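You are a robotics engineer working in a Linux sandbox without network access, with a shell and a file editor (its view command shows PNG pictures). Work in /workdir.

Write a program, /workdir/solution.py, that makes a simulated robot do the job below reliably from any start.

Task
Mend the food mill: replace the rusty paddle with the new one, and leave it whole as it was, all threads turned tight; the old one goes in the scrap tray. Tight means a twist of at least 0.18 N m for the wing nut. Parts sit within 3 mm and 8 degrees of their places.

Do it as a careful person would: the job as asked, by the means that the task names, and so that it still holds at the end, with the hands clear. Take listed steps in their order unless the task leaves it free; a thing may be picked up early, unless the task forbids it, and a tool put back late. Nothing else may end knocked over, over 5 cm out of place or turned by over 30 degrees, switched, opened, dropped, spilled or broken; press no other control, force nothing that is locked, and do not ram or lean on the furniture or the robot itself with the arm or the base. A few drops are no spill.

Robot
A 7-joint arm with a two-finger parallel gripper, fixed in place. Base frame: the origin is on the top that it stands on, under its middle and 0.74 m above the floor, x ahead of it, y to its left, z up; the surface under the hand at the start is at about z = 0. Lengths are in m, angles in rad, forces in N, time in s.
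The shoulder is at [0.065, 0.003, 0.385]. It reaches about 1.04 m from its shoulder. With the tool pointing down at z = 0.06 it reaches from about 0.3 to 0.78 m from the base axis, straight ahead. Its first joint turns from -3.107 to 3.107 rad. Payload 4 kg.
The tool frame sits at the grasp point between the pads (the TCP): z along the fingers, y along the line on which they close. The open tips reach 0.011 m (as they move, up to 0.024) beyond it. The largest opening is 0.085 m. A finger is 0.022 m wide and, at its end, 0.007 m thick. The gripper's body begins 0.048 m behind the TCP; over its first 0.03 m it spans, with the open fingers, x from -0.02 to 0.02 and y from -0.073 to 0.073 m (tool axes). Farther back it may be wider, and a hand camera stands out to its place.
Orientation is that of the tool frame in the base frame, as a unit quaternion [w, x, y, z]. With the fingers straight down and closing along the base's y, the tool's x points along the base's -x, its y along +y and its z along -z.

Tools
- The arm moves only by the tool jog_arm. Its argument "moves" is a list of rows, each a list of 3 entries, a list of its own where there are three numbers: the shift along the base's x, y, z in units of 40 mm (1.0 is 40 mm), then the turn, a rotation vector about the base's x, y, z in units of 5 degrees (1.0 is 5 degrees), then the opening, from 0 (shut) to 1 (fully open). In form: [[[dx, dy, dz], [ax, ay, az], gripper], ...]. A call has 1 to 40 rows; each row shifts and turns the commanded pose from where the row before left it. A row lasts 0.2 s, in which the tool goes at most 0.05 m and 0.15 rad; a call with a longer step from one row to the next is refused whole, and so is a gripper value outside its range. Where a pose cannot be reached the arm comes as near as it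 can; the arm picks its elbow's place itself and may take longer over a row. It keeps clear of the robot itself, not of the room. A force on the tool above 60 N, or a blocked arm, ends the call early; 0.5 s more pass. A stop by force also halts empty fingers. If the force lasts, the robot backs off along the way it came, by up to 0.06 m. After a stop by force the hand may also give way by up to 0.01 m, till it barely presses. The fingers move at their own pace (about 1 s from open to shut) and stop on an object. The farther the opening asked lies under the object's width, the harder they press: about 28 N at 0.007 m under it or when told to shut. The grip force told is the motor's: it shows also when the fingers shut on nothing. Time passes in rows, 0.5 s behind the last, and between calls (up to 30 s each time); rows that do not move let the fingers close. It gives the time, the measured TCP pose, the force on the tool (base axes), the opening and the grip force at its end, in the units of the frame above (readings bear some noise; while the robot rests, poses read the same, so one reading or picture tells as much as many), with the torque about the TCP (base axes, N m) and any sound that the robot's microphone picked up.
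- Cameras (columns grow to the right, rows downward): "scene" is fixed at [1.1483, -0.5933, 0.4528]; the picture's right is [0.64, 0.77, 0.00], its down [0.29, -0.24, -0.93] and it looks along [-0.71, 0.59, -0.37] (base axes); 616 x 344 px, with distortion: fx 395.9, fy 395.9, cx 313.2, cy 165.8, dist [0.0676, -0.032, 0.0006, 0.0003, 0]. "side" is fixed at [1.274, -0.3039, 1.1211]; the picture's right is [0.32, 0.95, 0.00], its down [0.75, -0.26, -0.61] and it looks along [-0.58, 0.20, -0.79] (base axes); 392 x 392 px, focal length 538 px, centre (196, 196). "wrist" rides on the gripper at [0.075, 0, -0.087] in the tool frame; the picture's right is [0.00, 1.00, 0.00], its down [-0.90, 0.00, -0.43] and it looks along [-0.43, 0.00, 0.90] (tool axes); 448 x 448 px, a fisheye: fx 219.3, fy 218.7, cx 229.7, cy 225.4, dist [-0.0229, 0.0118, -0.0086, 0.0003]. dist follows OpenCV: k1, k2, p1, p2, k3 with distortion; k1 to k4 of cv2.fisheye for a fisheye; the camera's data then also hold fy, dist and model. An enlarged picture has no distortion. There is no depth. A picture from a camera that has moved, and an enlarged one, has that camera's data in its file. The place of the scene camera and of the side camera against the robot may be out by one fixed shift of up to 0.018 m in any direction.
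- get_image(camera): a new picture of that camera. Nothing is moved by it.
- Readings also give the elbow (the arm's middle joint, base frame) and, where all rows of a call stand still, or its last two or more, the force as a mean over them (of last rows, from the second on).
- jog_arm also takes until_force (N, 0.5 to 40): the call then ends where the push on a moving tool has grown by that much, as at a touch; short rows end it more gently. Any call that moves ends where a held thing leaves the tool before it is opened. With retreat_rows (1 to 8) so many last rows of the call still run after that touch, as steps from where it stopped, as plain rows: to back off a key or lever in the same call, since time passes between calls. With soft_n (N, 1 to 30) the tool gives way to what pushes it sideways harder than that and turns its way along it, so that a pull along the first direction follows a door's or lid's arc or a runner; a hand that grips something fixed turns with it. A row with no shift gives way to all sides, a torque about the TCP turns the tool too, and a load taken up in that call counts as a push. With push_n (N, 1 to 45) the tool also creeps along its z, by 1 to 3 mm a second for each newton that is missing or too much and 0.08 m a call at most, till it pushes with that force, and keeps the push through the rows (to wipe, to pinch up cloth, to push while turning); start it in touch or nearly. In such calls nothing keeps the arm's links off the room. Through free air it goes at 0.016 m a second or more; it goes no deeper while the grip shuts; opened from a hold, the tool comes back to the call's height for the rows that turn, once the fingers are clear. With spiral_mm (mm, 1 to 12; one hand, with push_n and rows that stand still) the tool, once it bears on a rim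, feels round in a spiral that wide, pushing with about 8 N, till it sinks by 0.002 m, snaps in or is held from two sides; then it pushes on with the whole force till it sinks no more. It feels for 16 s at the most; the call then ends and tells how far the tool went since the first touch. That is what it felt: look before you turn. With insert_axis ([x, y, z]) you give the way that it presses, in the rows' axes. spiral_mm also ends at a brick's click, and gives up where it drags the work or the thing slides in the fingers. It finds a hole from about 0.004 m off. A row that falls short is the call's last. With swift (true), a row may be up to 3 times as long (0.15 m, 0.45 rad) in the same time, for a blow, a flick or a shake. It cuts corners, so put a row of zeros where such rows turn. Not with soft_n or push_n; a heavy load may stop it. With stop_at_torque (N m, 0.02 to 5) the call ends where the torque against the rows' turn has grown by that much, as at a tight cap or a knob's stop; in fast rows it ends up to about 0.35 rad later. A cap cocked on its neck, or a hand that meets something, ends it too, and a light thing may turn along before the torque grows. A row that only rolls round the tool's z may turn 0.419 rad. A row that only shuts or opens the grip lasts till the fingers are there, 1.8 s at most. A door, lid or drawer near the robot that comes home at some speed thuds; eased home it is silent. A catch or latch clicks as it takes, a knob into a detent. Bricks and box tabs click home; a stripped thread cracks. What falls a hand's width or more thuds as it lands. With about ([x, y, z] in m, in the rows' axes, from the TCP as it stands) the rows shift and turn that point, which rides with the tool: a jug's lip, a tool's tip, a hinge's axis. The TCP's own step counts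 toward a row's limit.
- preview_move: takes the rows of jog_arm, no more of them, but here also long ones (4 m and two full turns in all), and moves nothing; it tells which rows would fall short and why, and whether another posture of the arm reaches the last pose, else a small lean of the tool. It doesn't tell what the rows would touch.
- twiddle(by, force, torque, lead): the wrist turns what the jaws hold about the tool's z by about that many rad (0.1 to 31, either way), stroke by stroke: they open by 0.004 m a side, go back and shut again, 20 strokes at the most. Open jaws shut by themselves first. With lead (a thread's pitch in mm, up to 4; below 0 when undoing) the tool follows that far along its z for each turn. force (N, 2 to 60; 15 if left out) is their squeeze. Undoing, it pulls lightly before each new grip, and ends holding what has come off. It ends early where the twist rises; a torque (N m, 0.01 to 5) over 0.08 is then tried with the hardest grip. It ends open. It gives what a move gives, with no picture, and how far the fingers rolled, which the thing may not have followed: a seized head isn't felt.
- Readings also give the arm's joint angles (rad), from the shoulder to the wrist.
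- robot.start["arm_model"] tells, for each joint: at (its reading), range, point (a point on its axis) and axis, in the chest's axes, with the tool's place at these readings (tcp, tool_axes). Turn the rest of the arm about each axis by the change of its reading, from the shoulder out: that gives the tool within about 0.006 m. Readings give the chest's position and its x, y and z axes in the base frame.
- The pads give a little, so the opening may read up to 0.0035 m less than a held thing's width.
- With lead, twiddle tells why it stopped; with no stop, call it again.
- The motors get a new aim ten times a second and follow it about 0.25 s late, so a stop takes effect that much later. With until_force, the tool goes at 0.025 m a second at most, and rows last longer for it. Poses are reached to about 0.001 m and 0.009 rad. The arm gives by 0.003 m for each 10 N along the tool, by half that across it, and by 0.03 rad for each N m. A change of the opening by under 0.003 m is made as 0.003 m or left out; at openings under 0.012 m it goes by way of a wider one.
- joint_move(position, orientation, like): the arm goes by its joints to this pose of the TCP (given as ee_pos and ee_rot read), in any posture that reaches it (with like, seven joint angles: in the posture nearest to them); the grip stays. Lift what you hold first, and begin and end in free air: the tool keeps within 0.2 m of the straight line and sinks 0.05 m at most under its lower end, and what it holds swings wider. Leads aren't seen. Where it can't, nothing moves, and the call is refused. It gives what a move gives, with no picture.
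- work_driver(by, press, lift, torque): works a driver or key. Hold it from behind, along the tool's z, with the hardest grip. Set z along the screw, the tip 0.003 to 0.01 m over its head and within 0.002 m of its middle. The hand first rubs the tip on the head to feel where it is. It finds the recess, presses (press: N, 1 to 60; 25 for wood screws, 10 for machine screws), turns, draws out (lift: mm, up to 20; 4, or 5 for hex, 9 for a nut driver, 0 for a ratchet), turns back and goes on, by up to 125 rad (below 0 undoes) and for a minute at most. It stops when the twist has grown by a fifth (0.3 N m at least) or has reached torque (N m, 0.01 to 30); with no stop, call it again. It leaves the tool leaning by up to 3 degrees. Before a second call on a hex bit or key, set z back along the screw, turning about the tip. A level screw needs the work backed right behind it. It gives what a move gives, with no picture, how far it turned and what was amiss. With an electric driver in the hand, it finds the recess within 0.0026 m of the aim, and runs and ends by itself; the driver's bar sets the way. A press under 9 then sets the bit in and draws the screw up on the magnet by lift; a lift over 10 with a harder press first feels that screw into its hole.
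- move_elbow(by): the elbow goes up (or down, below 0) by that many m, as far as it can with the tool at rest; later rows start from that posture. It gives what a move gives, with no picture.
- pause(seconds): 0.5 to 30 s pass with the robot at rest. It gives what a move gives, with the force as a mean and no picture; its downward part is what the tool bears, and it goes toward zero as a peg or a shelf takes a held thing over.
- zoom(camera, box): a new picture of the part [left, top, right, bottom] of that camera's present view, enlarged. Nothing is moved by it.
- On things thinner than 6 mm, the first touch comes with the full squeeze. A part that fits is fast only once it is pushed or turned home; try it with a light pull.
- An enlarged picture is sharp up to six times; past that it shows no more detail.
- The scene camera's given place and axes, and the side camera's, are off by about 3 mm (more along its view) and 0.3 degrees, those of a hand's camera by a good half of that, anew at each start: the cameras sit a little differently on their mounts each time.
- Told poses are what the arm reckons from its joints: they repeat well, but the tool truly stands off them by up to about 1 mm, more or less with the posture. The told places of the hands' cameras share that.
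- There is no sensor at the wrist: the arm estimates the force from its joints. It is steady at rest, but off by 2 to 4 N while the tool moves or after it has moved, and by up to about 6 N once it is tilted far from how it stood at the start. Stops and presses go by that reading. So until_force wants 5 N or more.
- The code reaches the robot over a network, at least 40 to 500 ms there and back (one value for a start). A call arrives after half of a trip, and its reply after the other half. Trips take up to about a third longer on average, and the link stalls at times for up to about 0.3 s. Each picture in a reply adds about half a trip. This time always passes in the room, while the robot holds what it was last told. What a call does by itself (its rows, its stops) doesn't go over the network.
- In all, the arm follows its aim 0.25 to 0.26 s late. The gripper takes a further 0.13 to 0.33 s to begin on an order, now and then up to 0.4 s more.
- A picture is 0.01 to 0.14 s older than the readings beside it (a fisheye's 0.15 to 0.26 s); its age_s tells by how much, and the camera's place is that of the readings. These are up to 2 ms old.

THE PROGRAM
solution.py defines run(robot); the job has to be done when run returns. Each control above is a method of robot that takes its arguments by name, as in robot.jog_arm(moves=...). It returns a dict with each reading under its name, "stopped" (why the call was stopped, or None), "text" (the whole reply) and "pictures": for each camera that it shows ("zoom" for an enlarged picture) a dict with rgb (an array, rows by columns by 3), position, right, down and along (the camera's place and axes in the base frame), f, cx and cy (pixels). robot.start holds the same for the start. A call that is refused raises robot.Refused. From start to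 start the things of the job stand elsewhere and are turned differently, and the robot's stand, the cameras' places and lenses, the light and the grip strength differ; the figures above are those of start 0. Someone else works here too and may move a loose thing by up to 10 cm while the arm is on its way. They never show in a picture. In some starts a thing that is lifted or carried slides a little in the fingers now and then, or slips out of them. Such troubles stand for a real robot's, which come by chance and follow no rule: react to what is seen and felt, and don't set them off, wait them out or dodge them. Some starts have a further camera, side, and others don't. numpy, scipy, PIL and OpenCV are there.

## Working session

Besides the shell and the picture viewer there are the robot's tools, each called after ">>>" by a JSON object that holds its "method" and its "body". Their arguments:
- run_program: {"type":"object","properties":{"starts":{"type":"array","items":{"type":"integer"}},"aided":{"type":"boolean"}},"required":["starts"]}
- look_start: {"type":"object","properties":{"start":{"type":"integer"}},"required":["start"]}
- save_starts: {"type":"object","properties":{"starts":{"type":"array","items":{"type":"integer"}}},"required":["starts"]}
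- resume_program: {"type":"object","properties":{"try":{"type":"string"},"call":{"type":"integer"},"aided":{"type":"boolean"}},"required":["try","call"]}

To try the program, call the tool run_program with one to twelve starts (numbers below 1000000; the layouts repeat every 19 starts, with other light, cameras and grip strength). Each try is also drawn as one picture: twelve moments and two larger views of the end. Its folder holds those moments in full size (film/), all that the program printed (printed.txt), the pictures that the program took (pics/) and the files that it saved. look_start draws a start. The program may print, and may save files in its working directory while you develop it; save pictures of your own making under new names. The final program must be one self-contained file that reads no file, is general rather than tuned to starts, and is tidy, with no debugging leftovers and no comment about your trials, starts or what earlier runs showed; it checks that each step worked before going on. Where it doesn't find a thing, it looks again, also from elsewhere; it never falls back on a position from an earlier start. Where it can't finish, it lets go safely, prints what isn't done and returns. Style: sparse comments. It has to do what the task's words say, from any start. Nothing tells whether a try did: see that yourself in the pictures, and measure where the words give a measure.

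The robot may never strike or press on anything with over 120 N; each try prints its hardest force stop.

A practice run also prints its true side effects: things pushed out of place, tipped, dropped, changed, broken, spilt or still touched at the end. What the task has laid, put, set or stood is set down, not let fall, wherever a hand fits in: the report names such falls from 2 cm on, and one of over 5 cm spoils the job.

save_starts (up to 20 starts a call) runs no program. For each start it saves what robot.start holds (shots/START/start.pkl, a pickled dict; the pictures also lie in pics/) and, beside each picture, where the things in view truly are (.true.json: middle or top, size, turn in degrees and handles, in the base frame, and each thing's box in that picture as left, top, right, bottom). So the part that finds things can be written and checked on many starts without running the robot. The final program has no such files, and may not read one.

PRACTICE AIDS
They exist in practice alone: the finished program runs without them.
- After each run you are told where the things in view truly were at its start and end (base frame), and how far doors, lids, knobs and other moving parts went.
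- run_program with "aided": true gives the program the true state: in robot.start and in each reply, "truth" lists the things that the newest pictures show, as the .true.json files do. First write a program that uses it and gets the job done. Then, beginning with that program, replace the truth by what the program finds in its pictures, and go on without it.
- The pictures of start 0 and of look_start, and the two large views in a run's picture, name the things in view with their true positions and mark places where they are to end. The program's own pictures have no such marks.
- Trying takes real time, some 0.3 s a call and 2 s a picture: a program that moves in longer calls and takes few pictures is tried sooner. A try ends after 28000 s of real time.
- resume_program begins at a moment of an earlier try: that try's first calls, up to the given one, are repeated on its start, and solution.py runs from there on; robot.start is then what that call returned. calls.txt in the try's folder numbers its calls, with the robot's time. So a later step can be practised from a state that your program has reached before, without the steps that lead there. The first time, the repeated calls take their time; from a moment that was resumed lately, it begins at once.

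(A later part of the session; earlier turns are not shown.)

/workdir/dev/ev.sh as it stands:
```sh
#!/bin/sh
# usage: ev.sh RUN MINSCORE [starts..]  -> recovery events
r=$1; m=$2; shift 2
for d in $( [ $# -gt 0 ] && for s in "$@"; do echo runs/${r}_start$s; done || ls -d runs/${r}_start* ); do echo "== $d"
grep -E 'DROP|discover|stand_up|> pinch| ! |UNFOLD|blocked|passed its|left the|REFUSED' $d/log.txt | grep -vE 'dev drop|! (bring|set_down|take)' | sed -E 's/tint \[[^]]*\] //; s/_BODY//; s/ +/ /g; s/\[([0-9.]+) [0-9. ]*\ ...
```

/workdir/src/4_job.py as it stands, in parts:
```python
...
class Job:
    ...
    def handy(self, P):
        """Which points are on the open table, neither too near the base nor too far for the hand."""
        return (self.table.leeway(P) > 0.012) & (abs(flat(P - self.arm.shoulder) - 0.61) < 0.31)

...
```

```bash
cd /workdir
dev/ev.sh 027 0.3 | sed -E 's/ p \[.*//; s/stopped in row [0-9]+: //' | cut -c1-130 | head -70
```

```text
== runs/027_start31
327 565 discover PADDLE 0.67 (238,300,-0 y97 t0)
== runs/027_start32
== runs/027_start33
31 64 discover PADDLE 0.66 (403,159,0 y-35 t0)
== runs/027_start34
453 900 discover NUT 0.61 (504,182,-0 y8 t0)
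== runs/027_start35
== runs/027_start36
419 690 ! seat Failed the bridge does not go down to its place
419 690 ! fit Failed the bridge does not go down to its place
== runs/027_start37
316 560 discover PADDLE 0.63 (441,695,0 y47 t0)
471 872 jog_arm {} n 26 [244 453 165.5] F [-1 0 0.3] T 0.11 gap 0 | the held thing left the tool; the commanded pose is now the me
471 872 ! screw Lost it slipped out of the fingers
480 888 discover NUT 0.63 (238,467,13 y-27 t97)
480 888 > pinch second wing nut
481 902 > UNFOLD [ 1.17 0.78 -0.34 2.24 2.02 0.52 0.59]
487 927 > UNFOLD [ 1.17 0.77 -0.34 2.24 2.03 0.51 0.59]
497 950 discover NUT 0.62 (240,469,12 y-28 t97)
497 950 > pinch second wing nut
509 980 discover NUT 0.62 (241,469,12 y-28 t96)
509 980 > pinch second wing nut
510 994 > UNFOLD [ 1.14 0.78 -0.37 2.22 1.99 0.53 0.65]
520 1027 > stand_up second wing nut
535 1066 discover NUT 0.59 (551,453,-0 y143 t0)
== runs/027_start38
286 616 ! lift Lost it slipped out of the fingers
325 692 discover PADDLE 0.67 (520,142,-0 y-92 t0)
384 826 jog_arm {} n 10 [540 217. 62. ] F [-0 -1 -0.6] T -0.23 gap 0 | the held thing left the tool; the commanded pose is now the
384 826 ! lift Lost it slipped out of the fingers
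(1 weak) 404 868 jog_arm {} n 27 [543 210 166.4] F [-1 -1. 0.8] T -0.08 gap 0 | the held thing left the tool; the commanded pose i
404 868 ! screw Lost it slipped out of the fingers
413 884 discover NUT 0.61 (542,218,0 y0 t0)
== runs/027_start44
== runs/027_start48
324 563 discover BRIDGE 0.62 (173,265,10 y-60 t178)
(1 weak) 336 596 discover BRIDGE 0.65 (173,265,1 y-60 t1)
349 625 discover BRIDGE 0.67 (173,265,10 y-60 t178)
355 639 discover BRIDGE 0.39 (169,271,13 y-60 t177)
(15 weak) 459 883 ! hunt Failed the bridge is nowhere to be seen
(16 weak) 615 1192 discover BRIDGE 0.42 (172,264,0 y120 t3)
(2 weak) 641 1246 ! hunt Failed the bridge is nowhere to be seen
(19 weak) 779 1530 ! hunt Failed the bridge is nowhere to be seen
(16 weak) 891 1765 discover BRIDGE 0.42 (172,264,0 y120 t3)
(2 weak) 917 1817 ! hunt Failed the bridge is nowhere to be seen
(16 weak) 1029 2054 discover BRIDGE 0.42 (172,264,0 y120 t3)
(2 weak) 1055 2103 ! hunt Failed the bridge is nowhere to be seen
(16 weak) 1167 2344 discover BRIDGE 0.43 (172,264,-0 y120 t3)
(2 weak) 1193 2398 ! hunt Failed the bridge is nowhere to be seen
== runs/027_start49
308 596 discover PADDLE 0.69 (295,-236,-0 y-179 t0)
== runs/027_start51
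```

```bash
cd /workdir && grep -n -E 'vacant|TAKEN|> (bring|set_down|hunt|fit)|discover BRIDGE|match BRIDGE' runs/027_start48/log.txt | head -40 | cut -c1-170; echo; awk '/> fit bridge/{f=1} f{print; n++} n>75{exit}' runs/027_start36/log.txt | grep -vE 'match' | cut -c1-170
```

```text
15:[  24   41.3] > hunt new paddle
18:[  31   50.6] > bring crank
31:[  40   78.8] > set_down crank
32:[  42   84.3]   vacant (554.6,157.2,0.0 y-120.0 t0.0) pic 19
42:[  49   94.4] > bring first wing nut
120:[ 138  250.6] > set_down first wing nut
121:[ 140  256.3]   vacant (638.6,217.2,0.0 y180.0 t0.0) pic 37
131:[ 147  266.5] > bring second wing nut
209:[ 240  423.7] > set_down second wing nut
210:[ 242  429.9]   vacant (446.6,49.2,0.0 y150.0 t0.0) pic 55
220:[ 249  439.5] > bring bridge
223:[ 251  444.1]   match BRIDGE 0.72 (466.8,381.7,98.1 y44.8 t0.2) pic 58
227:[ 255  448.9]   match BRIDGE 0.61 (466.6,381.6,98.2 y44.8 t0.6) pic 59
230:[ 258  453.6]   match BRIDGE 0.67 (466.7,381.5,134.0 y44.6 t0.5) pic 60
231:[ 258  453.6]   match BRIDGE 0.67 (466.8,381.6,134.0 y44.6 t0.5) pic 60
233:[ 258  453.6] > set_down bridge
234:[ 260  458.9]   vacant (134.6,349.2,0.0 y120.0 t0.0) pic 61
236:[ 262  460.7]   match BRIDGE 0.73 (134.5,348.5,29.8 y119.6 t0.2) pic 62
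237:[ 262  460.7]   match BRIDGE 0.73 (134.5,348.5,29.8 y119.6 t0.2) pic 62
243:[ 267  468.9]   match BRIDGE 0.84 (133.2,349.3,-0.0 y119.6 t0.1) pic 63
245:[ 269  474.7] > bring rusty paddle
273:[ 290  505.3] > bring new paddle
286:[ 299  520.3] > fit new paddle
297:[ 307  535.6] > bring bridge
300:[ 309  543.5]   match BRIDGE 0.84 (133.4,349.4,0.2 y119.6 t0.0) pic 79
304:[ 315  550.0]   match BRIDGE 0.08 (130.5,349.8,-0.0 y120.0 t0.3) pic 80
305:[ 316  552.0] > hunt bridge
306:[ 324  563.2]   discover BRIDGE_BODY [0.62 0.62 0.61 0.6 ] (173.0,265.2,10.5 y-60.1 t178.3) tint [ 0.32 -0.18 -0.16] near [140. 323.   0.] pics [82, 83, 84]
307:[ 330  581.0]   discover BRIDGE_BODY [0.13 0.13 0.13 0.12] (591.4,-16.8,11.1 y44.8 t90.5) tint [ 0.32 -0.18 -0.16] near [553. -12.   0.] pics [85, 86, 87]
308:[ 336  596.7]   discover BRIDGE_BODY [0.65 0.65 0.36 0.36] (173.1,265.4,1.0 y-60.1 t1.5) tint [ 0.32 -0.18 -0.16] near [133. 349.   0.] pics [88, 89, 90]
312:[ 349  625.8]   discover BRIDGE_BODY [0.67 0.66 0.59 0.58] (173.0,265.3,10.8 y-60.1 t178.5) tint [ 0.32 -0.18 -0.16] near [140. 324.   0.] pics [94, 95, 96]
313:[ 355  639.6]   discover BRIDGE_BODY [0.39 0.37 0.37 0.37] (169.4,271.2,13.1 y-60.1 t177.4) tint [ 0.32 -0.18 -0.16] near [133. 349.   0.] pics [97, 98, 99]
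314:[ 361  654.9]   discover BRIDGE_BODY [0.04 0.04 0.04 0.03] (305.9,260.3,10.5 y34.8 t7.2) tint [ 0.32 -0.18 -0.16] near [336. 239.  -0.] pics [100, 101, 102]
315:[ 367  668.8]   discover BRIDGE_BODY [0.01 0.   0.   0.  ] (349.0,321.4,13.9 y43.5 t73.7) tint [ 0.32 -0.18 -0.16] near [370. 355.   0.] pics [103, 104, 105]
316:[ 373  683.4]   discover BRIDGE_BODY [0. 0. 0. 0.] (359.7,302.5,7.7 y36.2 t17.9) tint [ 0.32 -0.18 -0.16] near [382. 271.  -0.] pics [106, 107, 108]
317:[ 379  698.8]   discover BRIDGE_BODY [0.04 0.01 0.01 0.  ] (386.0,389.6,87.4 y43.4 t112.2) tint [ 0.32 -0.18 -0.16] near [396. 452.   0.] pics [109, 110, 111]
318:[ 385  714.4]   discover BRIDGE_BODY [0. 0. 0. 0.] (390.0,140.6,18.2 y35.2 t106.7) tint [ 0.32 -0.18 -0.16] near [368. 193.  -0.] pics [112, 113, 114]
319:[ 391  727.9]   discover BRIDGE_BODY [0.05 0.04 0.01 0.  ] (358.1,340.2,43.1 y-103.9 t110.4) tint [ 0.32 -0.18 -0.16] near [427. 381.   0.] pics [115, 116, 117]
320:[ 397  741.6]   discover BRIDGE_BODY [0. 0. 0. 0.] (383.8,137.4,27.1 y33.7 t103.2) tint [ 0.32 -0.18 -0.16] near [414. 225.  -0.] pics [118, 119, 120]
321:[ 403  755.1]   discover BRIDGE_BODY [0.07 0.05 0.05 0.  ] (410.3,294.3,25.1 y-54.4 t76.1) tint [ 0.32 -0.18 -0.16] near [441. 284.   0.] pics [121, 122, 123]

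[ 345  594.5] > fit bridge
[ 346  599.9] > seat 
[ 347  599.9]   hold [ 0.13 -0.43 25.45] axis [-0.5  0.4] yaw -179.3 gap 27.9
[ 353  605.7]   settled [-0.26  0.86  0.35] [ 0.14 -0.08 -0.05] at (537.8,-243.4,158.5 y-44.4 t179.4) roll -17
[ 355  607.7]   settled [-0.16 -0.24 -0.45] [ 0.14 -0.08 -0.05] at (537.8,-243.4,144.5 y-44.4 t179.4) roll -17
[ 356  610.0]     jog_arm {'until_force': 6} n 14 [ 537.8 -243.5  132.4] F [ 1.9 -0.2  2.8] T 0.12 gap 27.9 | stopped in row 9: the force on the tool changed by as much a
[ 357  611.6]     jog_arm {'until_force': 9} n 8 [ 537.8 -243.3  132.3] F [0.2 0.  1.6] T 0.11 gap 27.9 | stopped in row 5: the force on the tool changed by as much as wa
[ 359  613.8]   hold [-0.07 -0.43 25.92] axis [2.8 0.4] yaw -179.2 gap 27.9
[ 360  615.6]   settled [ 0.06 -0.16  0.21] [-0.13  0.13 -0.15] at (536.8,-242.4,158.9 y-44.3 t177.1) roll -17
[ 361  616.9]   settled [ 0.16 -0.16  0.31] [-0.13  0.13 -0.15] at (536.8,-242.4,144.9 y-44.3 t177.1) roll -17
[ 362  619.2]     jog_arm {'until_force': 6} n 14 [ 537.4 -242.7  132.3] F [ 1.1 -1.   2.5] T 0.21 gap 27.9 | stopped in row 9: the force on the tool changed by as much a
[ 363  620.7]     jog_arm {'until_force': 9} n 8 [ 537.4 -242.6  132.3] F [ 0.6 -0.6  1.2] T 0.16 gap 27.9 | stopped in row 4: the force on the tool changed by as much as
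[ 365  623.0]   hold [-0.34 -0.43 26.07] axis [6.  0.4] yaw -179.2 gap 27.9
[ 367  625.6]   settled [ 0.04  0.36 -0.56] [-0.17 -0.04  0.17] at (536.9,-242.5,159.0 y-44.3 t174.0) roll -17
[ 368  626.9]   settled [-0.46  0.06 -0.16] [-0.16 -0.04  0.07] at (536.9,-242.5,145.0 y-44.3 t174.0) roll -17
[ 369  629.4]     jog_arm {'until_force': 6} n 14 [ 536.4 -241.9  132.1] F [-0.3  0.8  0.4] T 0.05 gap 27.9 | stopped in row 9: the force on the tool changed by as much a
[ 370  630.7]     jog_arm {'until_force': 9} n 8 [ 536.3 -241.8  132.1] F [-0.3  1.   0.8] T 0.07 gap 27.9 | stopped in row 4: the force on the tool changed by as much as
[ 372  633.0]   hold [-0.51 -0.42 25.53] axis [9.5 0.4] yaw -179.2 gap 27.9
[ 378  638.8]   settled [0.69 0.55 0.23] [0.19 0.45 0.35] at (534.2,-239.9,158.3 y-44.3 t170.5) roll -17
[ 384  644.2]   settled [-0.21 -0.55 -0.67] [-0.    0.14 -0.36] at (534.2,-239.9,144.3 y-44.3 t170.5) roll -17
[ 385  646.7]     jog_arm {'until_force': 6} n 14 [ 534.7 -240.5  132.1] F [1.  0.  1.8] T 0.06 gap 27.9 | stopped in row 9: the force on the tool changed by as much as w
[ 386  648.2]     jog_arm {'until_force': 9} n 8 [ 534.7 -240.5  132. ] F [0.8 0.1 0.2] T 0.1 gap 27.9 | stopped in row 5: the force on the tool changed by as much as was
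[ 388  650.4]   hold [-1.18 -0.42 26.14] axis [12.5  0.4] yaw -179.2 gap 27.9
[ 391  653.9]   settled [ 0.18 -0.44 -0.18] [ 0.01 -0.03  0.14] at (535.3,-239.3,158.8 y-44.3 t167.5) roll -18
[ 392  655.1]   settled [-0.02  0.06 -0.08] [ 0.01 -0.03  0.14] at (535.3,-239.3,144.8 y-44.3 t167.5) roll -18
[ 393  657.6]     jog_arm {'until_force': 6} n 14 [ 534.9 -239.   131.7] F [-0.9 -0.7  1.1] T 0.06 gap 27.9 | stopped in row 9: the force on the tool changed by as much a
[ 394  659.0]     jog_arm {'until_force': 9} n 7 [ 535.1 -239.2  131.6] F [0.  0.  0.8] T 0.01 gap 27.9 | stopped in row 4: the force on the tool changed by as much as wa
[ 396  661.2]   hold [-1.43 -0.41 25.97] axis [15.7  0.4] yaw -179.2 gap 27.9
[ 398  663.8]   settled [ 0.25 -0.42  0.21] [0.23 0.04 0.04] at (532.8,-240.2,158.4 y-44.2 t164.3) roll -17
[ 399  665.1]   settled [ 0.15  0.18 -0.49] [0.23 0.04 0.04] at (532.8,-240.2,144.4 y-44.2 t164.3) roll -17
[ 400  667.1]     jog_arm {'until_force': 6} n 14 [ 533.4 -240.2  136.1] F [ 0.7 -1.6  0.8] T 0.02 gap 27.9 | stopped in row 7: the force on the tool changed by as much a
[ 401  668.6]     jog_arm {'until_force': 9} n 10 [ 533.5 -240.3  136. ] F [-0.9 -0.9  1.8] T -0.06 gap 27.9 | stopped in row 5: the force on the tool changed by as much 
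[ 403  670.6]   hold [-0.65 -0.43 24.81] axis [16.9  0.4] yaw -179.2 gap 27.9
[ 405  673.2]   settled [ 0.31 -0.35 -0.32] [-0.22 -0.13  0.04] at (534.7,-240.4,156.9 y-44.2 t163.0) roll -17
[ 407  675.2]   settled [ 0.01 -0.35 -0.42] [-0.17 -0.04 -0.07] at (534.7,-240.4,142.9 y-44.2 t163.0) roll -17
[ 408  676.9]     jog_arm {'until_force': 6} n 14 [ 534.8 -240.9  138.9] F [-0.7  1.1  0.1] T -0.08 gap 27.9 | stopped in row 5: the force on the tool changed by as much 
[ 409  678.3]     jog_arm {'until_force': 9} n 12 [ 534.9 -240.5  138.9] F [0.2 0.5 0.7] T -0.15 gap 27.9 | stopped in row 4: the force on the tool changed by as much as 
[ 411  680.1]   hold [-0.41 -0.43 24.27] axis [17.   0.4] yaw -179.2 gap 27.9
[ 412  681.9]   settled [-0.06 -0.07  0.17] [ 0.08 -0.05  0.06] at (531.2,-236.9,156.3 y-44.2 t163.0) roll -18
[ 416  685.7]   settled [ 0.24 -0.07 -0.53] [ 0.08 -0.05  0.06] at (531.2,-236.9,142.3 y-44.2 t163.0) roll -18
[ 417  687.2]     jog_arm {'until_force': 6} n 14 [ 532.  -237.3  139. ] F [-0.1 -0.7 -0.7] T -0.01 gap 27.9 | stopped in row 5: the force on the tool changed by as much 
[ 418  688.7]     jog_arm {'until_force': 9} n 12 [ 531.8 -237.1  139. ] F [-0.2 -1.3  1.2] T 0.05 gap 27.9 | stopped in row 4: the force on the tool changed by as much a
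[ 419  690.5] ! seat Failed the bridge does not go down to its place
[ 419  690.5] ! fit Failed the bridge does not go down to its place
[ 419  690.5] ! bring Failed the bridge does not go down to its place
[ 419  690.5] > withdraw 
[ 419  690.5] > set_down bridge
[ 423  700.6]   vacant (447.0,217.2,0.0 y-60.0 t0.0) pic 89
[ 424  702.5] > seat 
[ 425  702.5]   hold [-0.37 -0.44 24.26] axis [17.   0.4] yaw -179.2 gap 27.9
[ 426  704.4]   settled [-0.7  -0.09 -0.71] [0.07 0.09 0.14] at (450.7,211.6,33.3 y120.9 t163.0) roll 92
[ 427  706.3]     jog_arm {'until_force': 6} n 8 [450.  211.5  27.2] F [-0.1 -1.7  0.1] T 0.23 gap 27.9 | stopped in row 6: the force on the tool changed by as much as wa
[ 427  706.3] > release 
[ 428  707.9]   grip 57 gap 56.7 F [ 0.2 -1.6 -0.5] T 0.21 j [ 0.16  1.   -0.19  1.82 -0.31  0.43  2.12]
[ 431  713.2] > bring bridge
[ 431  713.2] > take bridge
[ 431  713.2]   plan ('(0.0,0.0,25.5 y180.0 t180.0)', 57)
```

```bash
cd /workdir && wc -l src/*.py && cat src/1_geom.py
```

```text
  244 src/1_geom.py
  296 src/2_see.py
  210 src/3_arm.py
 1018 src/4_job.py
 1768 total
"""Replace the rusty paddle of the food mill.

The wrist camera finds every part by fitting a model of its edges. The mill is taken apart onto
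free spots of the table and put together again in the order of its leaflet.
"""
from contextlib import suppress
from itertools import product

import cv2
import numpy as np
from scipy.optimize import least_squares
from scipy.spatial import ConvexHull
from scipy.spatial.transform import Rotation

MM = 1e-3
DEG = np.pi / 180
X, Y, Z = np.eye(3)
NIL = np.zeros(3)


class Failed(Exception):
    """A step can't be done."""


class Lost(Failed):
    """The part is no longer in the fingers."""


class Short(Failed):
    """The arm can't take the pose."""


# Geometry

def wrap(a, period=2 * np.pi):
    return (a + period / 2) % period - period / 2


def square_to(a, b):
    """The angle nearest to b that is whole quarter turns from a."""
    return b + wrap(a - b, np.pi / 2)


def heading(a):
    return np.array([np.cos(a), np.sin(a), 0.0])


def turn(v):
    return Rotation.from_rotvec(v).as_matrix()


def rotvec(R):
    return Rotation.from_matrix(R).as_rotvec()


def flat(v):
    return np.linalg.norm(np.asarray(v)[..., :2], axis=-1)


def steps(half, step):
    n = int(round(half / step))
    return np.arange(-n, n + 1) * step


def lattice(half, step, a=X, b=Y):
    s = steps(half, step)
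    return (s[:, None, None] * a + s[None, :, None] * b).reshape(-1, 3)


class Pose:
    def __init__(self, p, R=np.eye(3)):
        self.p, self.R = np.array(p, float), np.array(R, float)

    def __matmul__(self, other):
        if isinstance(other, Pose):
            return Pose(self.p + self.R @ other.p, self.R @ other.R)
        return np.asarray(other) @ self.R.T + self.p

    def __add__(self, shift):
        return Pose(self.p + shift, self.R)

    def inv(self):
        return Pose(-self.R.T @ self.p, self.R.T)

    def turned(self, v, about=None):
        R, about = turn(v), self.p if about is None else about
        return Pose(about + R @ (self.p - about), R @ self.R)

    @property
    def yaw(self):
        return np.arctan2(self.R[1, 0], self.R[0, 0])

    @property
    def tilt(self):
        return np.arccos(np.clip(self.R[2, 2], -1, 1))


def upright(p, yaw):
    return Pose(p, turn(yaw * Z))


def level(pose):
    return upright(pose.p, pose.yaw)


def near(a, b, distance, angle):
    return np.linalg.norm(a.p - b.p) < distance and np.linalg.norm(rotvec(a.R @ b.R.T)) < angle


def hand(p, yaw, lean=0.0):
    """Fingers down, the camera on the side of yaw, the tips leaning that way."""
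    return Pose(p, turn(yaw * Z) @ np.diag([1.0, -1.0, -1.0]) @ turn(lean * Y))


# Edge models, in mm, with the origin under each part's axis

class Edges:
    """Points on lines (from, to, how many, the two faces that meet there); by default always in sight."""

    def __init__(self, lines, true_to=0.15):
        pts, tan, faces = [], [], []
        for a, b, n, *meeting in lines:
            a, b = np.array(a, float), np.array(b, float)
            pts += [a + (b - a) * (k + 0.5) / n for k in range(n)]
            tan += [(b - a) / n] * n
            faces += [meeting or [Z, -Z]] * n
        self.pts, self.tan, self.faces = np.array(pts) * MM, np.array(tan) * MM, np.array(faces)
        self.sharp = (self.faces[:, 0] * self.faces[:, 1]).sum(1) < 0.7
        self.offsets = (self.faces * self.pts[:, None]).sum(2)
        self.radius, self.true_to = flat(self.pts).max(), true_to * MM
        self.middle = (self.pts.min(0) + self.pts.max(0)) / 2
        self.inner = (self.pts - 2 * MM * self.faces.sum(1))[::5]

    def shown(self, eye):
        """Which points are on an outline or a crease, seen from a place in the part's frame."""
        a, b = (eye @ self.faces[:, k].T > self.offsets[:, k] for k in (0, 1))
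        return (a != b) | (a & self.sharp)


def ring(x, z, r, n, spare=0.0, face=None):
    """A level circle, less the arcs within spare of the x axis."""
    out = []
    for a in (np.arange(n) + 0.5) * 2 * np.pi / n:
        p, t = np.array([x, 0, z]) + r * heading(a), np.pi * r / n * heading(a + np.pi / 2)
        if abs(p[1]) >= spare:
            out.append((p - t, p + t, 1))
    return out if face is None else on(face, out)


def on(face, lines):
    """Lines that show only with their face."""
    return [(*line, face, NIL) for line in lines]


def sides(x0, x1, half, z, n):
    return [((x0, y, z), (x1, y, z), n) for y in (-half, half)]


def across(xs, half, z, n):
    return [((x, -half, z), (x, half, z), n) for x in xs]


def oblong(x0, x1, half, z, nx, ny):
    return sides(x0, x1, half, z, nx) + across((x0, x1), half, z, ny)


def blade():
    v = [51 * heading(k * 30 * DEG) + (3.5 + 1.85 * k) * Z for k in range(11)]
    return [(a, b, 6) for a, b in zip(v, v[1:])] + [(a, a * [0.45, 0.45, 1], 9) for a in (v[0], v[-1])]


def lathe(x, profile, n=16):
    return [[x, 0, z] + r * heading(2 * np.pi * k / n) for r, z in profile for k in range(n)]


def slab(outline, half):
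    return [(x, y, z) for x, z in outline for y in (-half, half)]


def block(x0, x1, z0, z1, half):
    return slab(product((x0, x1), (z0, z1)), half)


def wedge(k):
    return [r * heading(i * 30 * DEG) + (z + 1.85 * i) * Z for i in (k, k + 1) for r in (14, 51) for z in (0.5, 3.5)]


def creases(hull, spacing):
    for i, k in np.ndindex(*hull.neighbors.shape):
        j = hull.neighbors[i, k]
        one, other = hull.equations[[i, j], :3]
        if j > i and one @ other < 0.99:
            a, b = hull.points[np.delete(hull.simplices[i], k)]
            cuts = np.linspace(a, b, int(np.linalg.norm(b - a) / spacing) + 2)
            yield from ((p, q, 1, one, other) for p, q in zip(cuts, cuts[1:]))


class Body(Edges):
    """A part made of convex pieces, which hide one another's edges; marks are further lines on them."""

    WAYS = np.array([np.sqrt(1 - z * z) * heading(2.4 * k) + z * Z for k, z in enumerate(np.linspace(-1, 1, 400))])

    def __init__(self, spacing, true_to, pieces, marks):
        hulls = [ConvexHull(piece) for piece in pieces]
        lines = [line for hull in hulls for line in creases(hull, spacing)
                 if sum((h.equations @ np.r_[(line[0] + line[1]) / 2, 1]).max() < 0.3 for h in hulls) == 1]
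        super().__init__(lines + marks, true_to)
        self.clear = np.ones((len(self.WAYS), len(self.pts)), bool)
        for hull in hulls:
            over = np.insert(self.pts / MM, 3, 1, axis=1) @ hull.equations.T
            slope = (self.WAYS @ hull.equations[:, :3].T)[:, None] + 1e-9
            enters = np.where(slope < 0, -over / slope, 0).max(-1)
            leaves = np.where(slope > 0, -over / slope, np.inf).min(-1)
            self.clear &= (enters > leaves) | (over.max(1) < 0.3)

    def shown(self, eye):
        return super().shown(eye) & self.clear[((eye - self.middle) @ self.WAYS.T).argmax(-1)]


RIM = ring(0, 98, 86, 56, spare=16) + ring(0, 98, 80, 56, spare=16)
SQUARE = oblong(-3.55, 3.55, 3.55, 84, 4, 4)
MILL = Edges(RIM + sides(20, 82, 14, 108, 12) + sides(-82, -20, 14, 108, 12)
             + across((-112, 112), 14, 108, 6)
             + [e for x in (-98, 98) for e in ring(x, 119, 7.5, 14) + ring(x, 119, 3.3, 8)])
BRIDGE = Edges(oblong(-112, 112, 14, 10, 32, 10) + ring(0, 10, 8.6, 20)
               + ring(98, 10, 3.7, 14) + ring(-98, 10, 3.7, 14))
CRANK = Edges(sides(-11, 42, 11.9, 11, 18) + across((-11.8,), 11, 11, 12)
              + oblong(-5.6, 5.6, 5.6, 11, 8, 8) + ring(57, 48, 8, 20))
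NUT = Edges(ring(0, 11, 7.5, 32, spare=2.6) + ring(0, 11, 3.3, 20)
            + oblong(12, 17, 2, 20, 4, 3) + oblong(-17, -12, 2, 20, 4, 3))
PADDLE = Edges(blade() + SQUARE)
SHAFT = Edges(SQUARE + oblong(-5, 5, 5, 81, 4, 4) + ring(0, 68, 8, 24))
TRAY = Edges(sides(-66, 66, 78.5, 22, 20) + across((-78.5, 78.5), 66, 22, 20))

WING = [(6.5, 2), (14, 6), (18, 15), (17, 20), (12, 20), (6.5, 10)]
NUT_BODY = Body(3, 0.35, [lathe(0, [(9, 0), (7.5, 11)]), slab(WING, 2), slab([(-x, z) for x, z in WING], 2)],
                ring(0, 11, 3.3, 8, face=Z) + ring(0, 0, 3.3, 8, face=-Z))
CRANK_BODY = Body(6, 0.5, [block(-12, 69, 0, 11, 12), lathe(57, [(8, 11), (11.4, 23), (11.4, 42), (8, 48)])],
                  on(Z, oblong(-5.6, 5.6, 5.6, 11, 2, 2)) + on(-Z, oblong(-5.6, 5.6, 5.6, 0, 2, 2)))
BRIDGE_BODY = Body(10, 0.5, [block(-112, 112, 0, 10, 14)],
                   [e for x, r in ((0, 8.6), (98, 3.7), (-98, 3.7))
                    for e in ring(x, 10, r, 6, face=Z) + ring(x, 0, r, 6, face=-Z)])
PADDLE_BODY = Body(7, 0.5, [lathe(0, [(16, 0), (16, 24), (8, 30)], 12), lathe(0, [(8, 29), (8, 68)], 12),
                            block(-5, 5, 68, 82, 5), *map(wedge, range(10))], ring(0, 0, 5.5, 8, face=-Z))
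```

```bash
cd /workdir && cat src/2_see.py
```

```text
# Vision

class View:
    """A wrist picture with the pose of its camera and of the tool."""

    def __init__(self, pic, mount, error, gap):
        self.pic, self.gap = pic, gap
        self.rgb = np.asarray(pic['rgb'], np.float32)
        self.smooth = cv2.GaussianBlur(self.rgb, (0, 0), 0.8)
        self.told = camera_pose(pic)
        self.tool = self.told @ mount.inv()
        self.correct(error)

    def correct(self, error):
        self.pose = self.told @ Pose(error[:3], turn(error[3:]))

    def project(self, P):
        return project(self.pic, self.pose, P)

    def scale(self, p):
        """Pixels per metre at a point."""
        uv = self.project(p + MM * np.array([NIL, X, Y]))
        return np.sqrt(abs(np.linalg.det(uv[1:] - uv[0]))) / MM

    def sees(self, P):
        """Which points are in the picture and not behind the gripper."""
        h, w = self.rgb.shape[:2]
        uv = self.project(P)
        seen = ((uv > 3) & (uv < [w - 4, h - 4])).all(-1)
        if self.pic.get('model') == 'fisheye':
            seen &= flat(uv - [self.pic['cx'], self.pic['cy']]) < 0.5 * w
        to_tool = self.tool.inv()
        eye = to_tool @ self.pose.p
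        ray = to_tool @ P - eye
        tip = fingertip(self.gap) + MM
        for x in (11.5 * MM, 0.0, -11.5 * MM):
            t = (x - eye[0]) / np.minimum(ray[..., 0], -1e-9)
            y, z = abs(eye[1] + t * ray[..., 1]), eye[2] + t * ray[..., 2]
            out = y - self.gap / 2
            finger = (z < tip) & (out > -0.7 * MM) & (out < 9 * MM + 0.7 * (tip - z))
            inner = np.where(z > -0.055, np.minimum(self.gap / 2, 0.01 + 0.75 * (z + 0.055)), -1)
            seen &= ~((t < 1) & (finger | ((z < -10 * MM) & (y > inner) & (y < 0.09))))
        return seen

    def behind(self, P, points):
        """Which of P are hidden by a thing with these points."""
        mask = np.zeros(self.rgb.shape[:2], np.uint8)
        cv2.fillConvexPoly(mask, cv2.convexHull(self.project(points).astype(np.int32)), 1)
        return self.sample(cv2.dilate(mask, np.ones((15, 15))), self.project(P)) > 0

    def sample(self, image, uv):
        h, w = image.shape[:2]
        i = np.rint(uv).astype(int)
        return image[i[..., 1].clip(0, h - 1), i[..., 0].clip(0, w - 1)]

    def outline(self, model, pose):
        """Pixels and normals of the model's edges, and which of them show."""
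        P = pose @ model.pts
        uv = self.project(P)
        t = self.project(P + 0.1 * model.tan @ pose.R.T) - uv
        t /= flat(t)[:, None] + 1e-12
        return uv, t[:, ::-1] * [1, -1], self.sees(P) & model.shown(pose.inv() @ self.pose.p)

    def grain(self, sigma):
        """Edge directions as complex numbers of doubled angle, near 1 in size on a clear edge."""
        image = cv2.GaussianBlur(self.rgb, (0, 0), sigma)
        g = (cv2.Sobel(image, cv2.CV_32F, 1, 0) + 1j * cv2.Sobel(image, cv2.CV_32F, 0, 1)) / 8
        return (g * g).sum(2) / ((abs(g) ** 2).sum(2) + (7 / sigma) ** 2)

    def search(self, model, poses, shifts, step):
        """The best of the poses at each shift, as (score, pose), the best first."""
        grain = self.grain(np.clip(0.45 * step * self.scale(poses[0].p), 0.8, 12))
        best, which = np.full(len(shifts), -1.0), np.zeros(len(shifts), int)
        thin = slice(None, None, 2 if len(model.pts) > 100 else 1)
        for k, pose in enumerate(poses):
            _, n, seen = (a[thin] for a in self.outline(model, pose))
            want = np.conj(n[seen] @ [1, 1j]) ** 2
            for i in range(0, len(shifts), 2000):
                P = shifts[i:i + 2000, None] + (pose @ model.pts[thin][seen])
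                score = (self.sample(grain, self.project(P)) * want).real.sum(1)
                score /= max(seen.sum(), 0.4 * len(seen))
                better = np.flatnonzero(score > best[i:i + 2000])
                best[i + better], which[i + better] = score[better], k
        return [(best[i], poses[which[i]] + shifts[i]) for i in np.argsort(-best)[:400]]

    def support(self, model, P, R, grain, alike):
        """How well edge directions and colours bear out the model at many poses."""
        shown = model.shown(np.einsum('nji,nj->ni', R, self.pose.p - P))
        which = np.nonzero(shown)[0]
        a, b = (self.project((P[:, None] + pts @ R.transpose(0, 2, 1))[shown])
                for pts in (model.pts, model.pts + 0.1 * model.tan))
        t = (b - a) @ [1, 1j] + 1e-9
        agree = -(self.sample(grain, a) * np.conj(t) ** 2).real / abs(t)
        share = self.sample(alike, self.project(P[:, None] + model.inner @ R.transpose(0, 2, 1))).mean(1)
        return np.bincount(which, agree, len(P)) / (np.bincount(which, abs(t), len(P)) + 1e-9) + 0.4 * share

    def snap(self, model, pose, reach):
        """For each model point the nearest clear edge along its normal, with a weight."""
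        uv, normal, seen = self.outline(model, pose)
        s = np.arange(-reach - 1.5, reach + 1.6, 0.5)
        along = normal[:, ::-1] * [1, -1]
        profile = 0
        for side in (-1.5, 0, 1.5):
            at = ((uv + side * along)[:, None] + s[:, None] * normal[:, None]).astype(np.float32)
            profile += cv2.remap(self.smooth, at[..., 0], at[..., 1], cv2.INTER_LINEAR,
                                 borderMode=cv2.BORDER_REPLICATE) / 3
        g, s = np.linalg.norm(profile[:, 4:] - profile[:, :-4], axis=2) / 2, s[2:-2]
        peak = (g[:, 1:-1] >= g[:, :-2]) & (g[:, 1:-1] > g[:, 2:])
        worth = peak * np.sqrt(g[:, 1:-1]) * np.exp(-(s[1:-1] / reach) ** 2)
        k, i = worth.argmax(1) + 1, np.arange(len(uv))
        a, b, c = g[i, k - 1], g[i, k], g[i, k + 1]
        shift = (s[k] + 0.25 * (a - c) / np.minimum(a - 2 * b + c, -1e-6)).clip(-reach, reach)
        weight = seen * (worth.max(1) > 0) * b ** 2 / (b ** 2 + 16)
        return uv + shift[:, None] * normal, normal, weight

    def misfit(self, model, pose, snapped):
        uv, normal, weight = snapped
        return ((self.project(pose @ model.pts) - uv) * normal).sum(1).clip(-99, 99) * weight

    def score(self, model, pose):
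        """The share of the model's edges that the picture bears out."""
        uv, normal, seen = self.outline(model, pose)
        slack = max(1.0, model.true_to * self.scale(pose.p))
        snapped = self.snap(model, pose, 3 * slack)
        close = np.exp(-0.5 * (flat(snapped[0] - uv) / slack) ** 2)
        grain = self.sample(self.grain(1.0), snapped[0]) * np.conj(normal @ [1, 1j]) ** 2
        least = 0.4 * model.shown(pose.inv() @ self.pose.p).sum()
        return (seen * close * grain.real.clip(0, 1)).sum() / max(seen.sum(), least)

    def match(self, model, poses, shifts, step, play, axes=np.eye(3), tries=3):
        """Searches, refines the best few places and gives the best as (score, pose)."""
        found = distinct(self.search(model, poses, shifts, step), 2.5 * step, tries)
        return max((refine([self], model, pose, play, axes, 1.2 * step) for _, pose in found),
                   key=lambda f: f[0])

    def chroma(self, P):
        return chroma(self.sample(self.smooth, self.project(P)))


def chroma(rgb):
    """A colour with the brightness taken out."""
    return (rgb - rgb.mean(-1, keepdims=True)) / (rgb.mean(-1, keepdims=True) + 10)


def likeness(colours, tint):
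    return np.exp(-0.5 * ((colours - tint) ** 2).sum(-1) / (0.07 + 0.13 * np.linalg.norm(tint)) ** 2)


def camera_pose(pic):
    axes = np.array([pic['right'], pic['down'], pic['along']], float).T
    return Pose(pic['position'], Rotation.from_matrix(axes).as_matrix())


def project(pic, camera, P):
    q = (np.asarray(P) - camera.p) @ camera.R
    x, y, z = q[..., 0], q[..., 1], q[..., 2]
    if pic.get('model') == 'fisheye':
        k, r = pic['dist'], np.hypot(x, y) + 1e-12
        t = np.arctan2(r, z)
        s = np.minimum(t, 1.2) ** 2
        g = t * (1 + s * (k[0] + s * (k[1] + s * (k[2] + s * k[3])))) / r
    else:
        g = 1 / np.maximum(z, 1e-3)
    return np.stack([pic['f'] * g * x + pic['cx'], pic.get('fy', pic['f']) * g * y + pic['cy']], -1)


def fingertip(gap):
    """How far the tips reach beyond the TCP at an opening."""
    return np.interp(gap, [0.0, 0.03, 0.05, 0.07, 0.085], [0.024, 0.0235, 0.0212, 0.0165, 0.011])


def refine(views, model, pose, play, axes=np.eye(3), slack=1.5 * MM):
    """Gives (score, pose); play is how far the pose may be off along and about the axes, in mm and deg."""
    unit = np.array(play) * np.repeat([MM, DEG], 3)

    def at(x):
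        return pose.turned(axes @ (x * unit)[3:]) + axes @ (x * unit)[:3]

    x = np.zeros(6)
    for reach in np.geomspace(max(3.0, slack * views[0].scale(pose.p)), 2.0, 4):
        snapped = [view.snap(model, at(x), reach) for view in views]
        soft = 0.35 * reach

        def cost(x):
            r = np.concatenate([view.misfit(model, at(x), s) for view, s in zip(views, snapped)])
            return np.r_[np.sign(r) * soft * np.sqrt(np.log1p((r / soft) ** 2)), x]

        x = least_squares(cost, x, method='lm', max_nfev=60).x
    return np.mean([view.score(model, at(x)) for view in views]), at(x)


def discover(views, model, tint, p, spread, grounds, rng):
    """Finds a part that lies any way up near a point, on the table or on one of the grounds, which
    give a height for each place. Gives (score, pose), the best first."""
    pts = model.pts - model.middle
    levers = np.sqrt((pts ** 2).sum(1).mean() - (pts ** 2).mean(0))
    corners = pts[ConvexHull(pts).vertices]
    alike = [likeness(chroma(view.smooth), tint) for view in views]

    def rate(P, R, grains):
        P[:, 2] = np.maximum(P[:, 2], -(R[:, 2] @ corners.T).min(1))
        P = P - R @ model.middle
        return np.concatenate([sum(view.support(model, P[i:i + 2000], R[i:i + 2000], *images)
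                                   for view, *images in zip(views, grains, alike))
                               for i in range(0, len(P), 2000)])

    def judge(P, R):
        score, pose = refine(views, model, Pose(P - R @ model.middle, R), (3, 3, 3, 5, 5, 5))
        inner = pose @ model.inner
        share = np.mean([likeness(view.chroma(inner), tint) for view in views])
        return score * min(share / 0.5, 1) * np.mean([view.sees(inner) for view in views]), pose

    n = 30000
    R = Rotation.from_quat(rng.normal(size=(n, 4))).as_matrix()
    tips = np.c_[rng.uniform(0, 2 * np.pi, n), rng.normal(0, 0.15, n), np.pi / 2 * rng.integers(4, size=n)]
    R[::2] = Rotation.from_euler('ZYX', tips[::2]).as_matrix()
    P = np.c_[p[:2] + rng.normal(0, spread / 2, (n, 2)), np.zeros(n)]
    for ground, some in zip(grounds, np.array_split(np.arange(n), len(grounds) + 1)):
        Q = P[some, None] + pts[::3] @ R[some].transpose(0, 2, 1)
        P[some, 2] = (ground(Q) - Q[..., 2]).max(1)
    size = np.clip(model.radius / 8, 2.5 * MM, 6 * MM)
    for blur, climbers, tries in ((size, 300, 8), (size / 2, 60, 24), (size / 5, 12, 60)):
        grains = [view.grain(max(0.8, 0.6 * blur * view.scale(p))) for view in views]
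        worth = rate(P, R, grains)
        keep = np.argsort(-worth)[:climbers]
        P, R, worth = P[keep], R[keep], worth[keep]
        for stride in np.geomspace(1.2 * blur, 0.3 * blur, 10):
            P2 = np.repeat(P, tries, 0) + rng.normal(0, stride, (climbers * tries, 3))
            spins = rng.normal(0, stride, P2.shape) / levers
            spins[::4] = rng.integers(12, size=(len(P2) // 4, 1)) * 30 * DEG * Z
            R2 = np.repeat(R, tries, 0) @ turn(spins)
            worth2 = rate(P2, R2, grains)
            best = worth2.reshape(climbers, tries).argmax(1) + tries * np.arange(climbers)
            up = worth2[best] > worth
            P[up], R[up], worth[up] = P2[best[up]], R2[best[up]], worth2[best[up]]
    return sorted((judge(P[i], R[i]) for i in np.argsort(-worth)[:4]), key=lambda f: -f[0])


def distinct(found, apart, n):
    kept = []
    for score, pose in found:
        if len(kept) < n and all(np.linalg.norm(pose.p - k.p) > apart for _, k in kept):
            kept.append((score, pose))
    return kept


def redness(colours):
    return colours @ [1, -2, 1]


def yellowness(colours):
    return np.minimum(colours[..., 0], colours[..., 1]) - colours[..., 2]


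def mill_guesses(view):
    """Places where a round rim has a long red bar across it."""
    spots = view.pose.p * [1, 1, 0] + lattice(0.6, 5 * MM)
    spots = spots[view.sees(spots + 0.1 * Z)]
    spots = spots[(redness(view.chroma(spots[:, None] + 0.108 * Z + lattice(0.03, 0.015))) > 0.2).any(1)]
    if not len(spots):
        return []
    below = view.pose.p * [1, 1, 0]
    rims = view.search(Edges(ring(0, 98, 86, 48)), [Pose(below)], spots - below, 5 * MM)
    bar = np.array([[x, y, 108] for x in np.r_[-84:-20:8, 28:92:8] for y in (-7, 7, -26, 26)]) * MM
    found = []
    for score, rim in distinct(rims, 8 * MM, 40):
        for yaw in np.arange(0, 180, 3) * DEG:
            pose = upright(rim.p, yaw)
            red = redness(view.chroma(pose @ bar)).clip(0, 0.3).reshape(-1, 2, 2).mean((0, 2)) / 0.3
            found.append((score + red[0] - red[1], pose))
    return [f for f in distinct(sorted(found, key=lambda f: -f[0]), 0.05, 2) if f[0] > 0.8]


def calibrate(views, poses):
    """The camera's error on its mount and the mill's pose, from views all round the mill."""
    unit = np.array([2 * MM] * 3 + [0.2 * DEG] * 3 + [0.02, 0.02, 0.1])
    middle = upright(np.mean([p.p for p in poses], 0) * [1, 1, 0], poses[0].yaw)

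    def apply(x):
        for view in views:
            view.correct((x * unit)[:6])
        return middle.turned(x[8] * unit[8] * Z) + np.r_[(x * unit)[6:8], 0]

    x = np.zeros(9)
    for reach in (2.0, 2.5, 2.0):
        snapped = [view.snap(MILL, pose, reach) for view, pose in zip(views, poses)]

        def cost(x):
            mill = apply(x)
            return np.concatenate([v.misfit(MILL, mill, s) for v, s in zip(views, snapped)] + [x])

        x = least_squares(cost, x, loss='soft_l1', f_scale=0.7).x
        poses = [apply(x)] * len(views)
    return (x * unit)[:6], poses[0]
```

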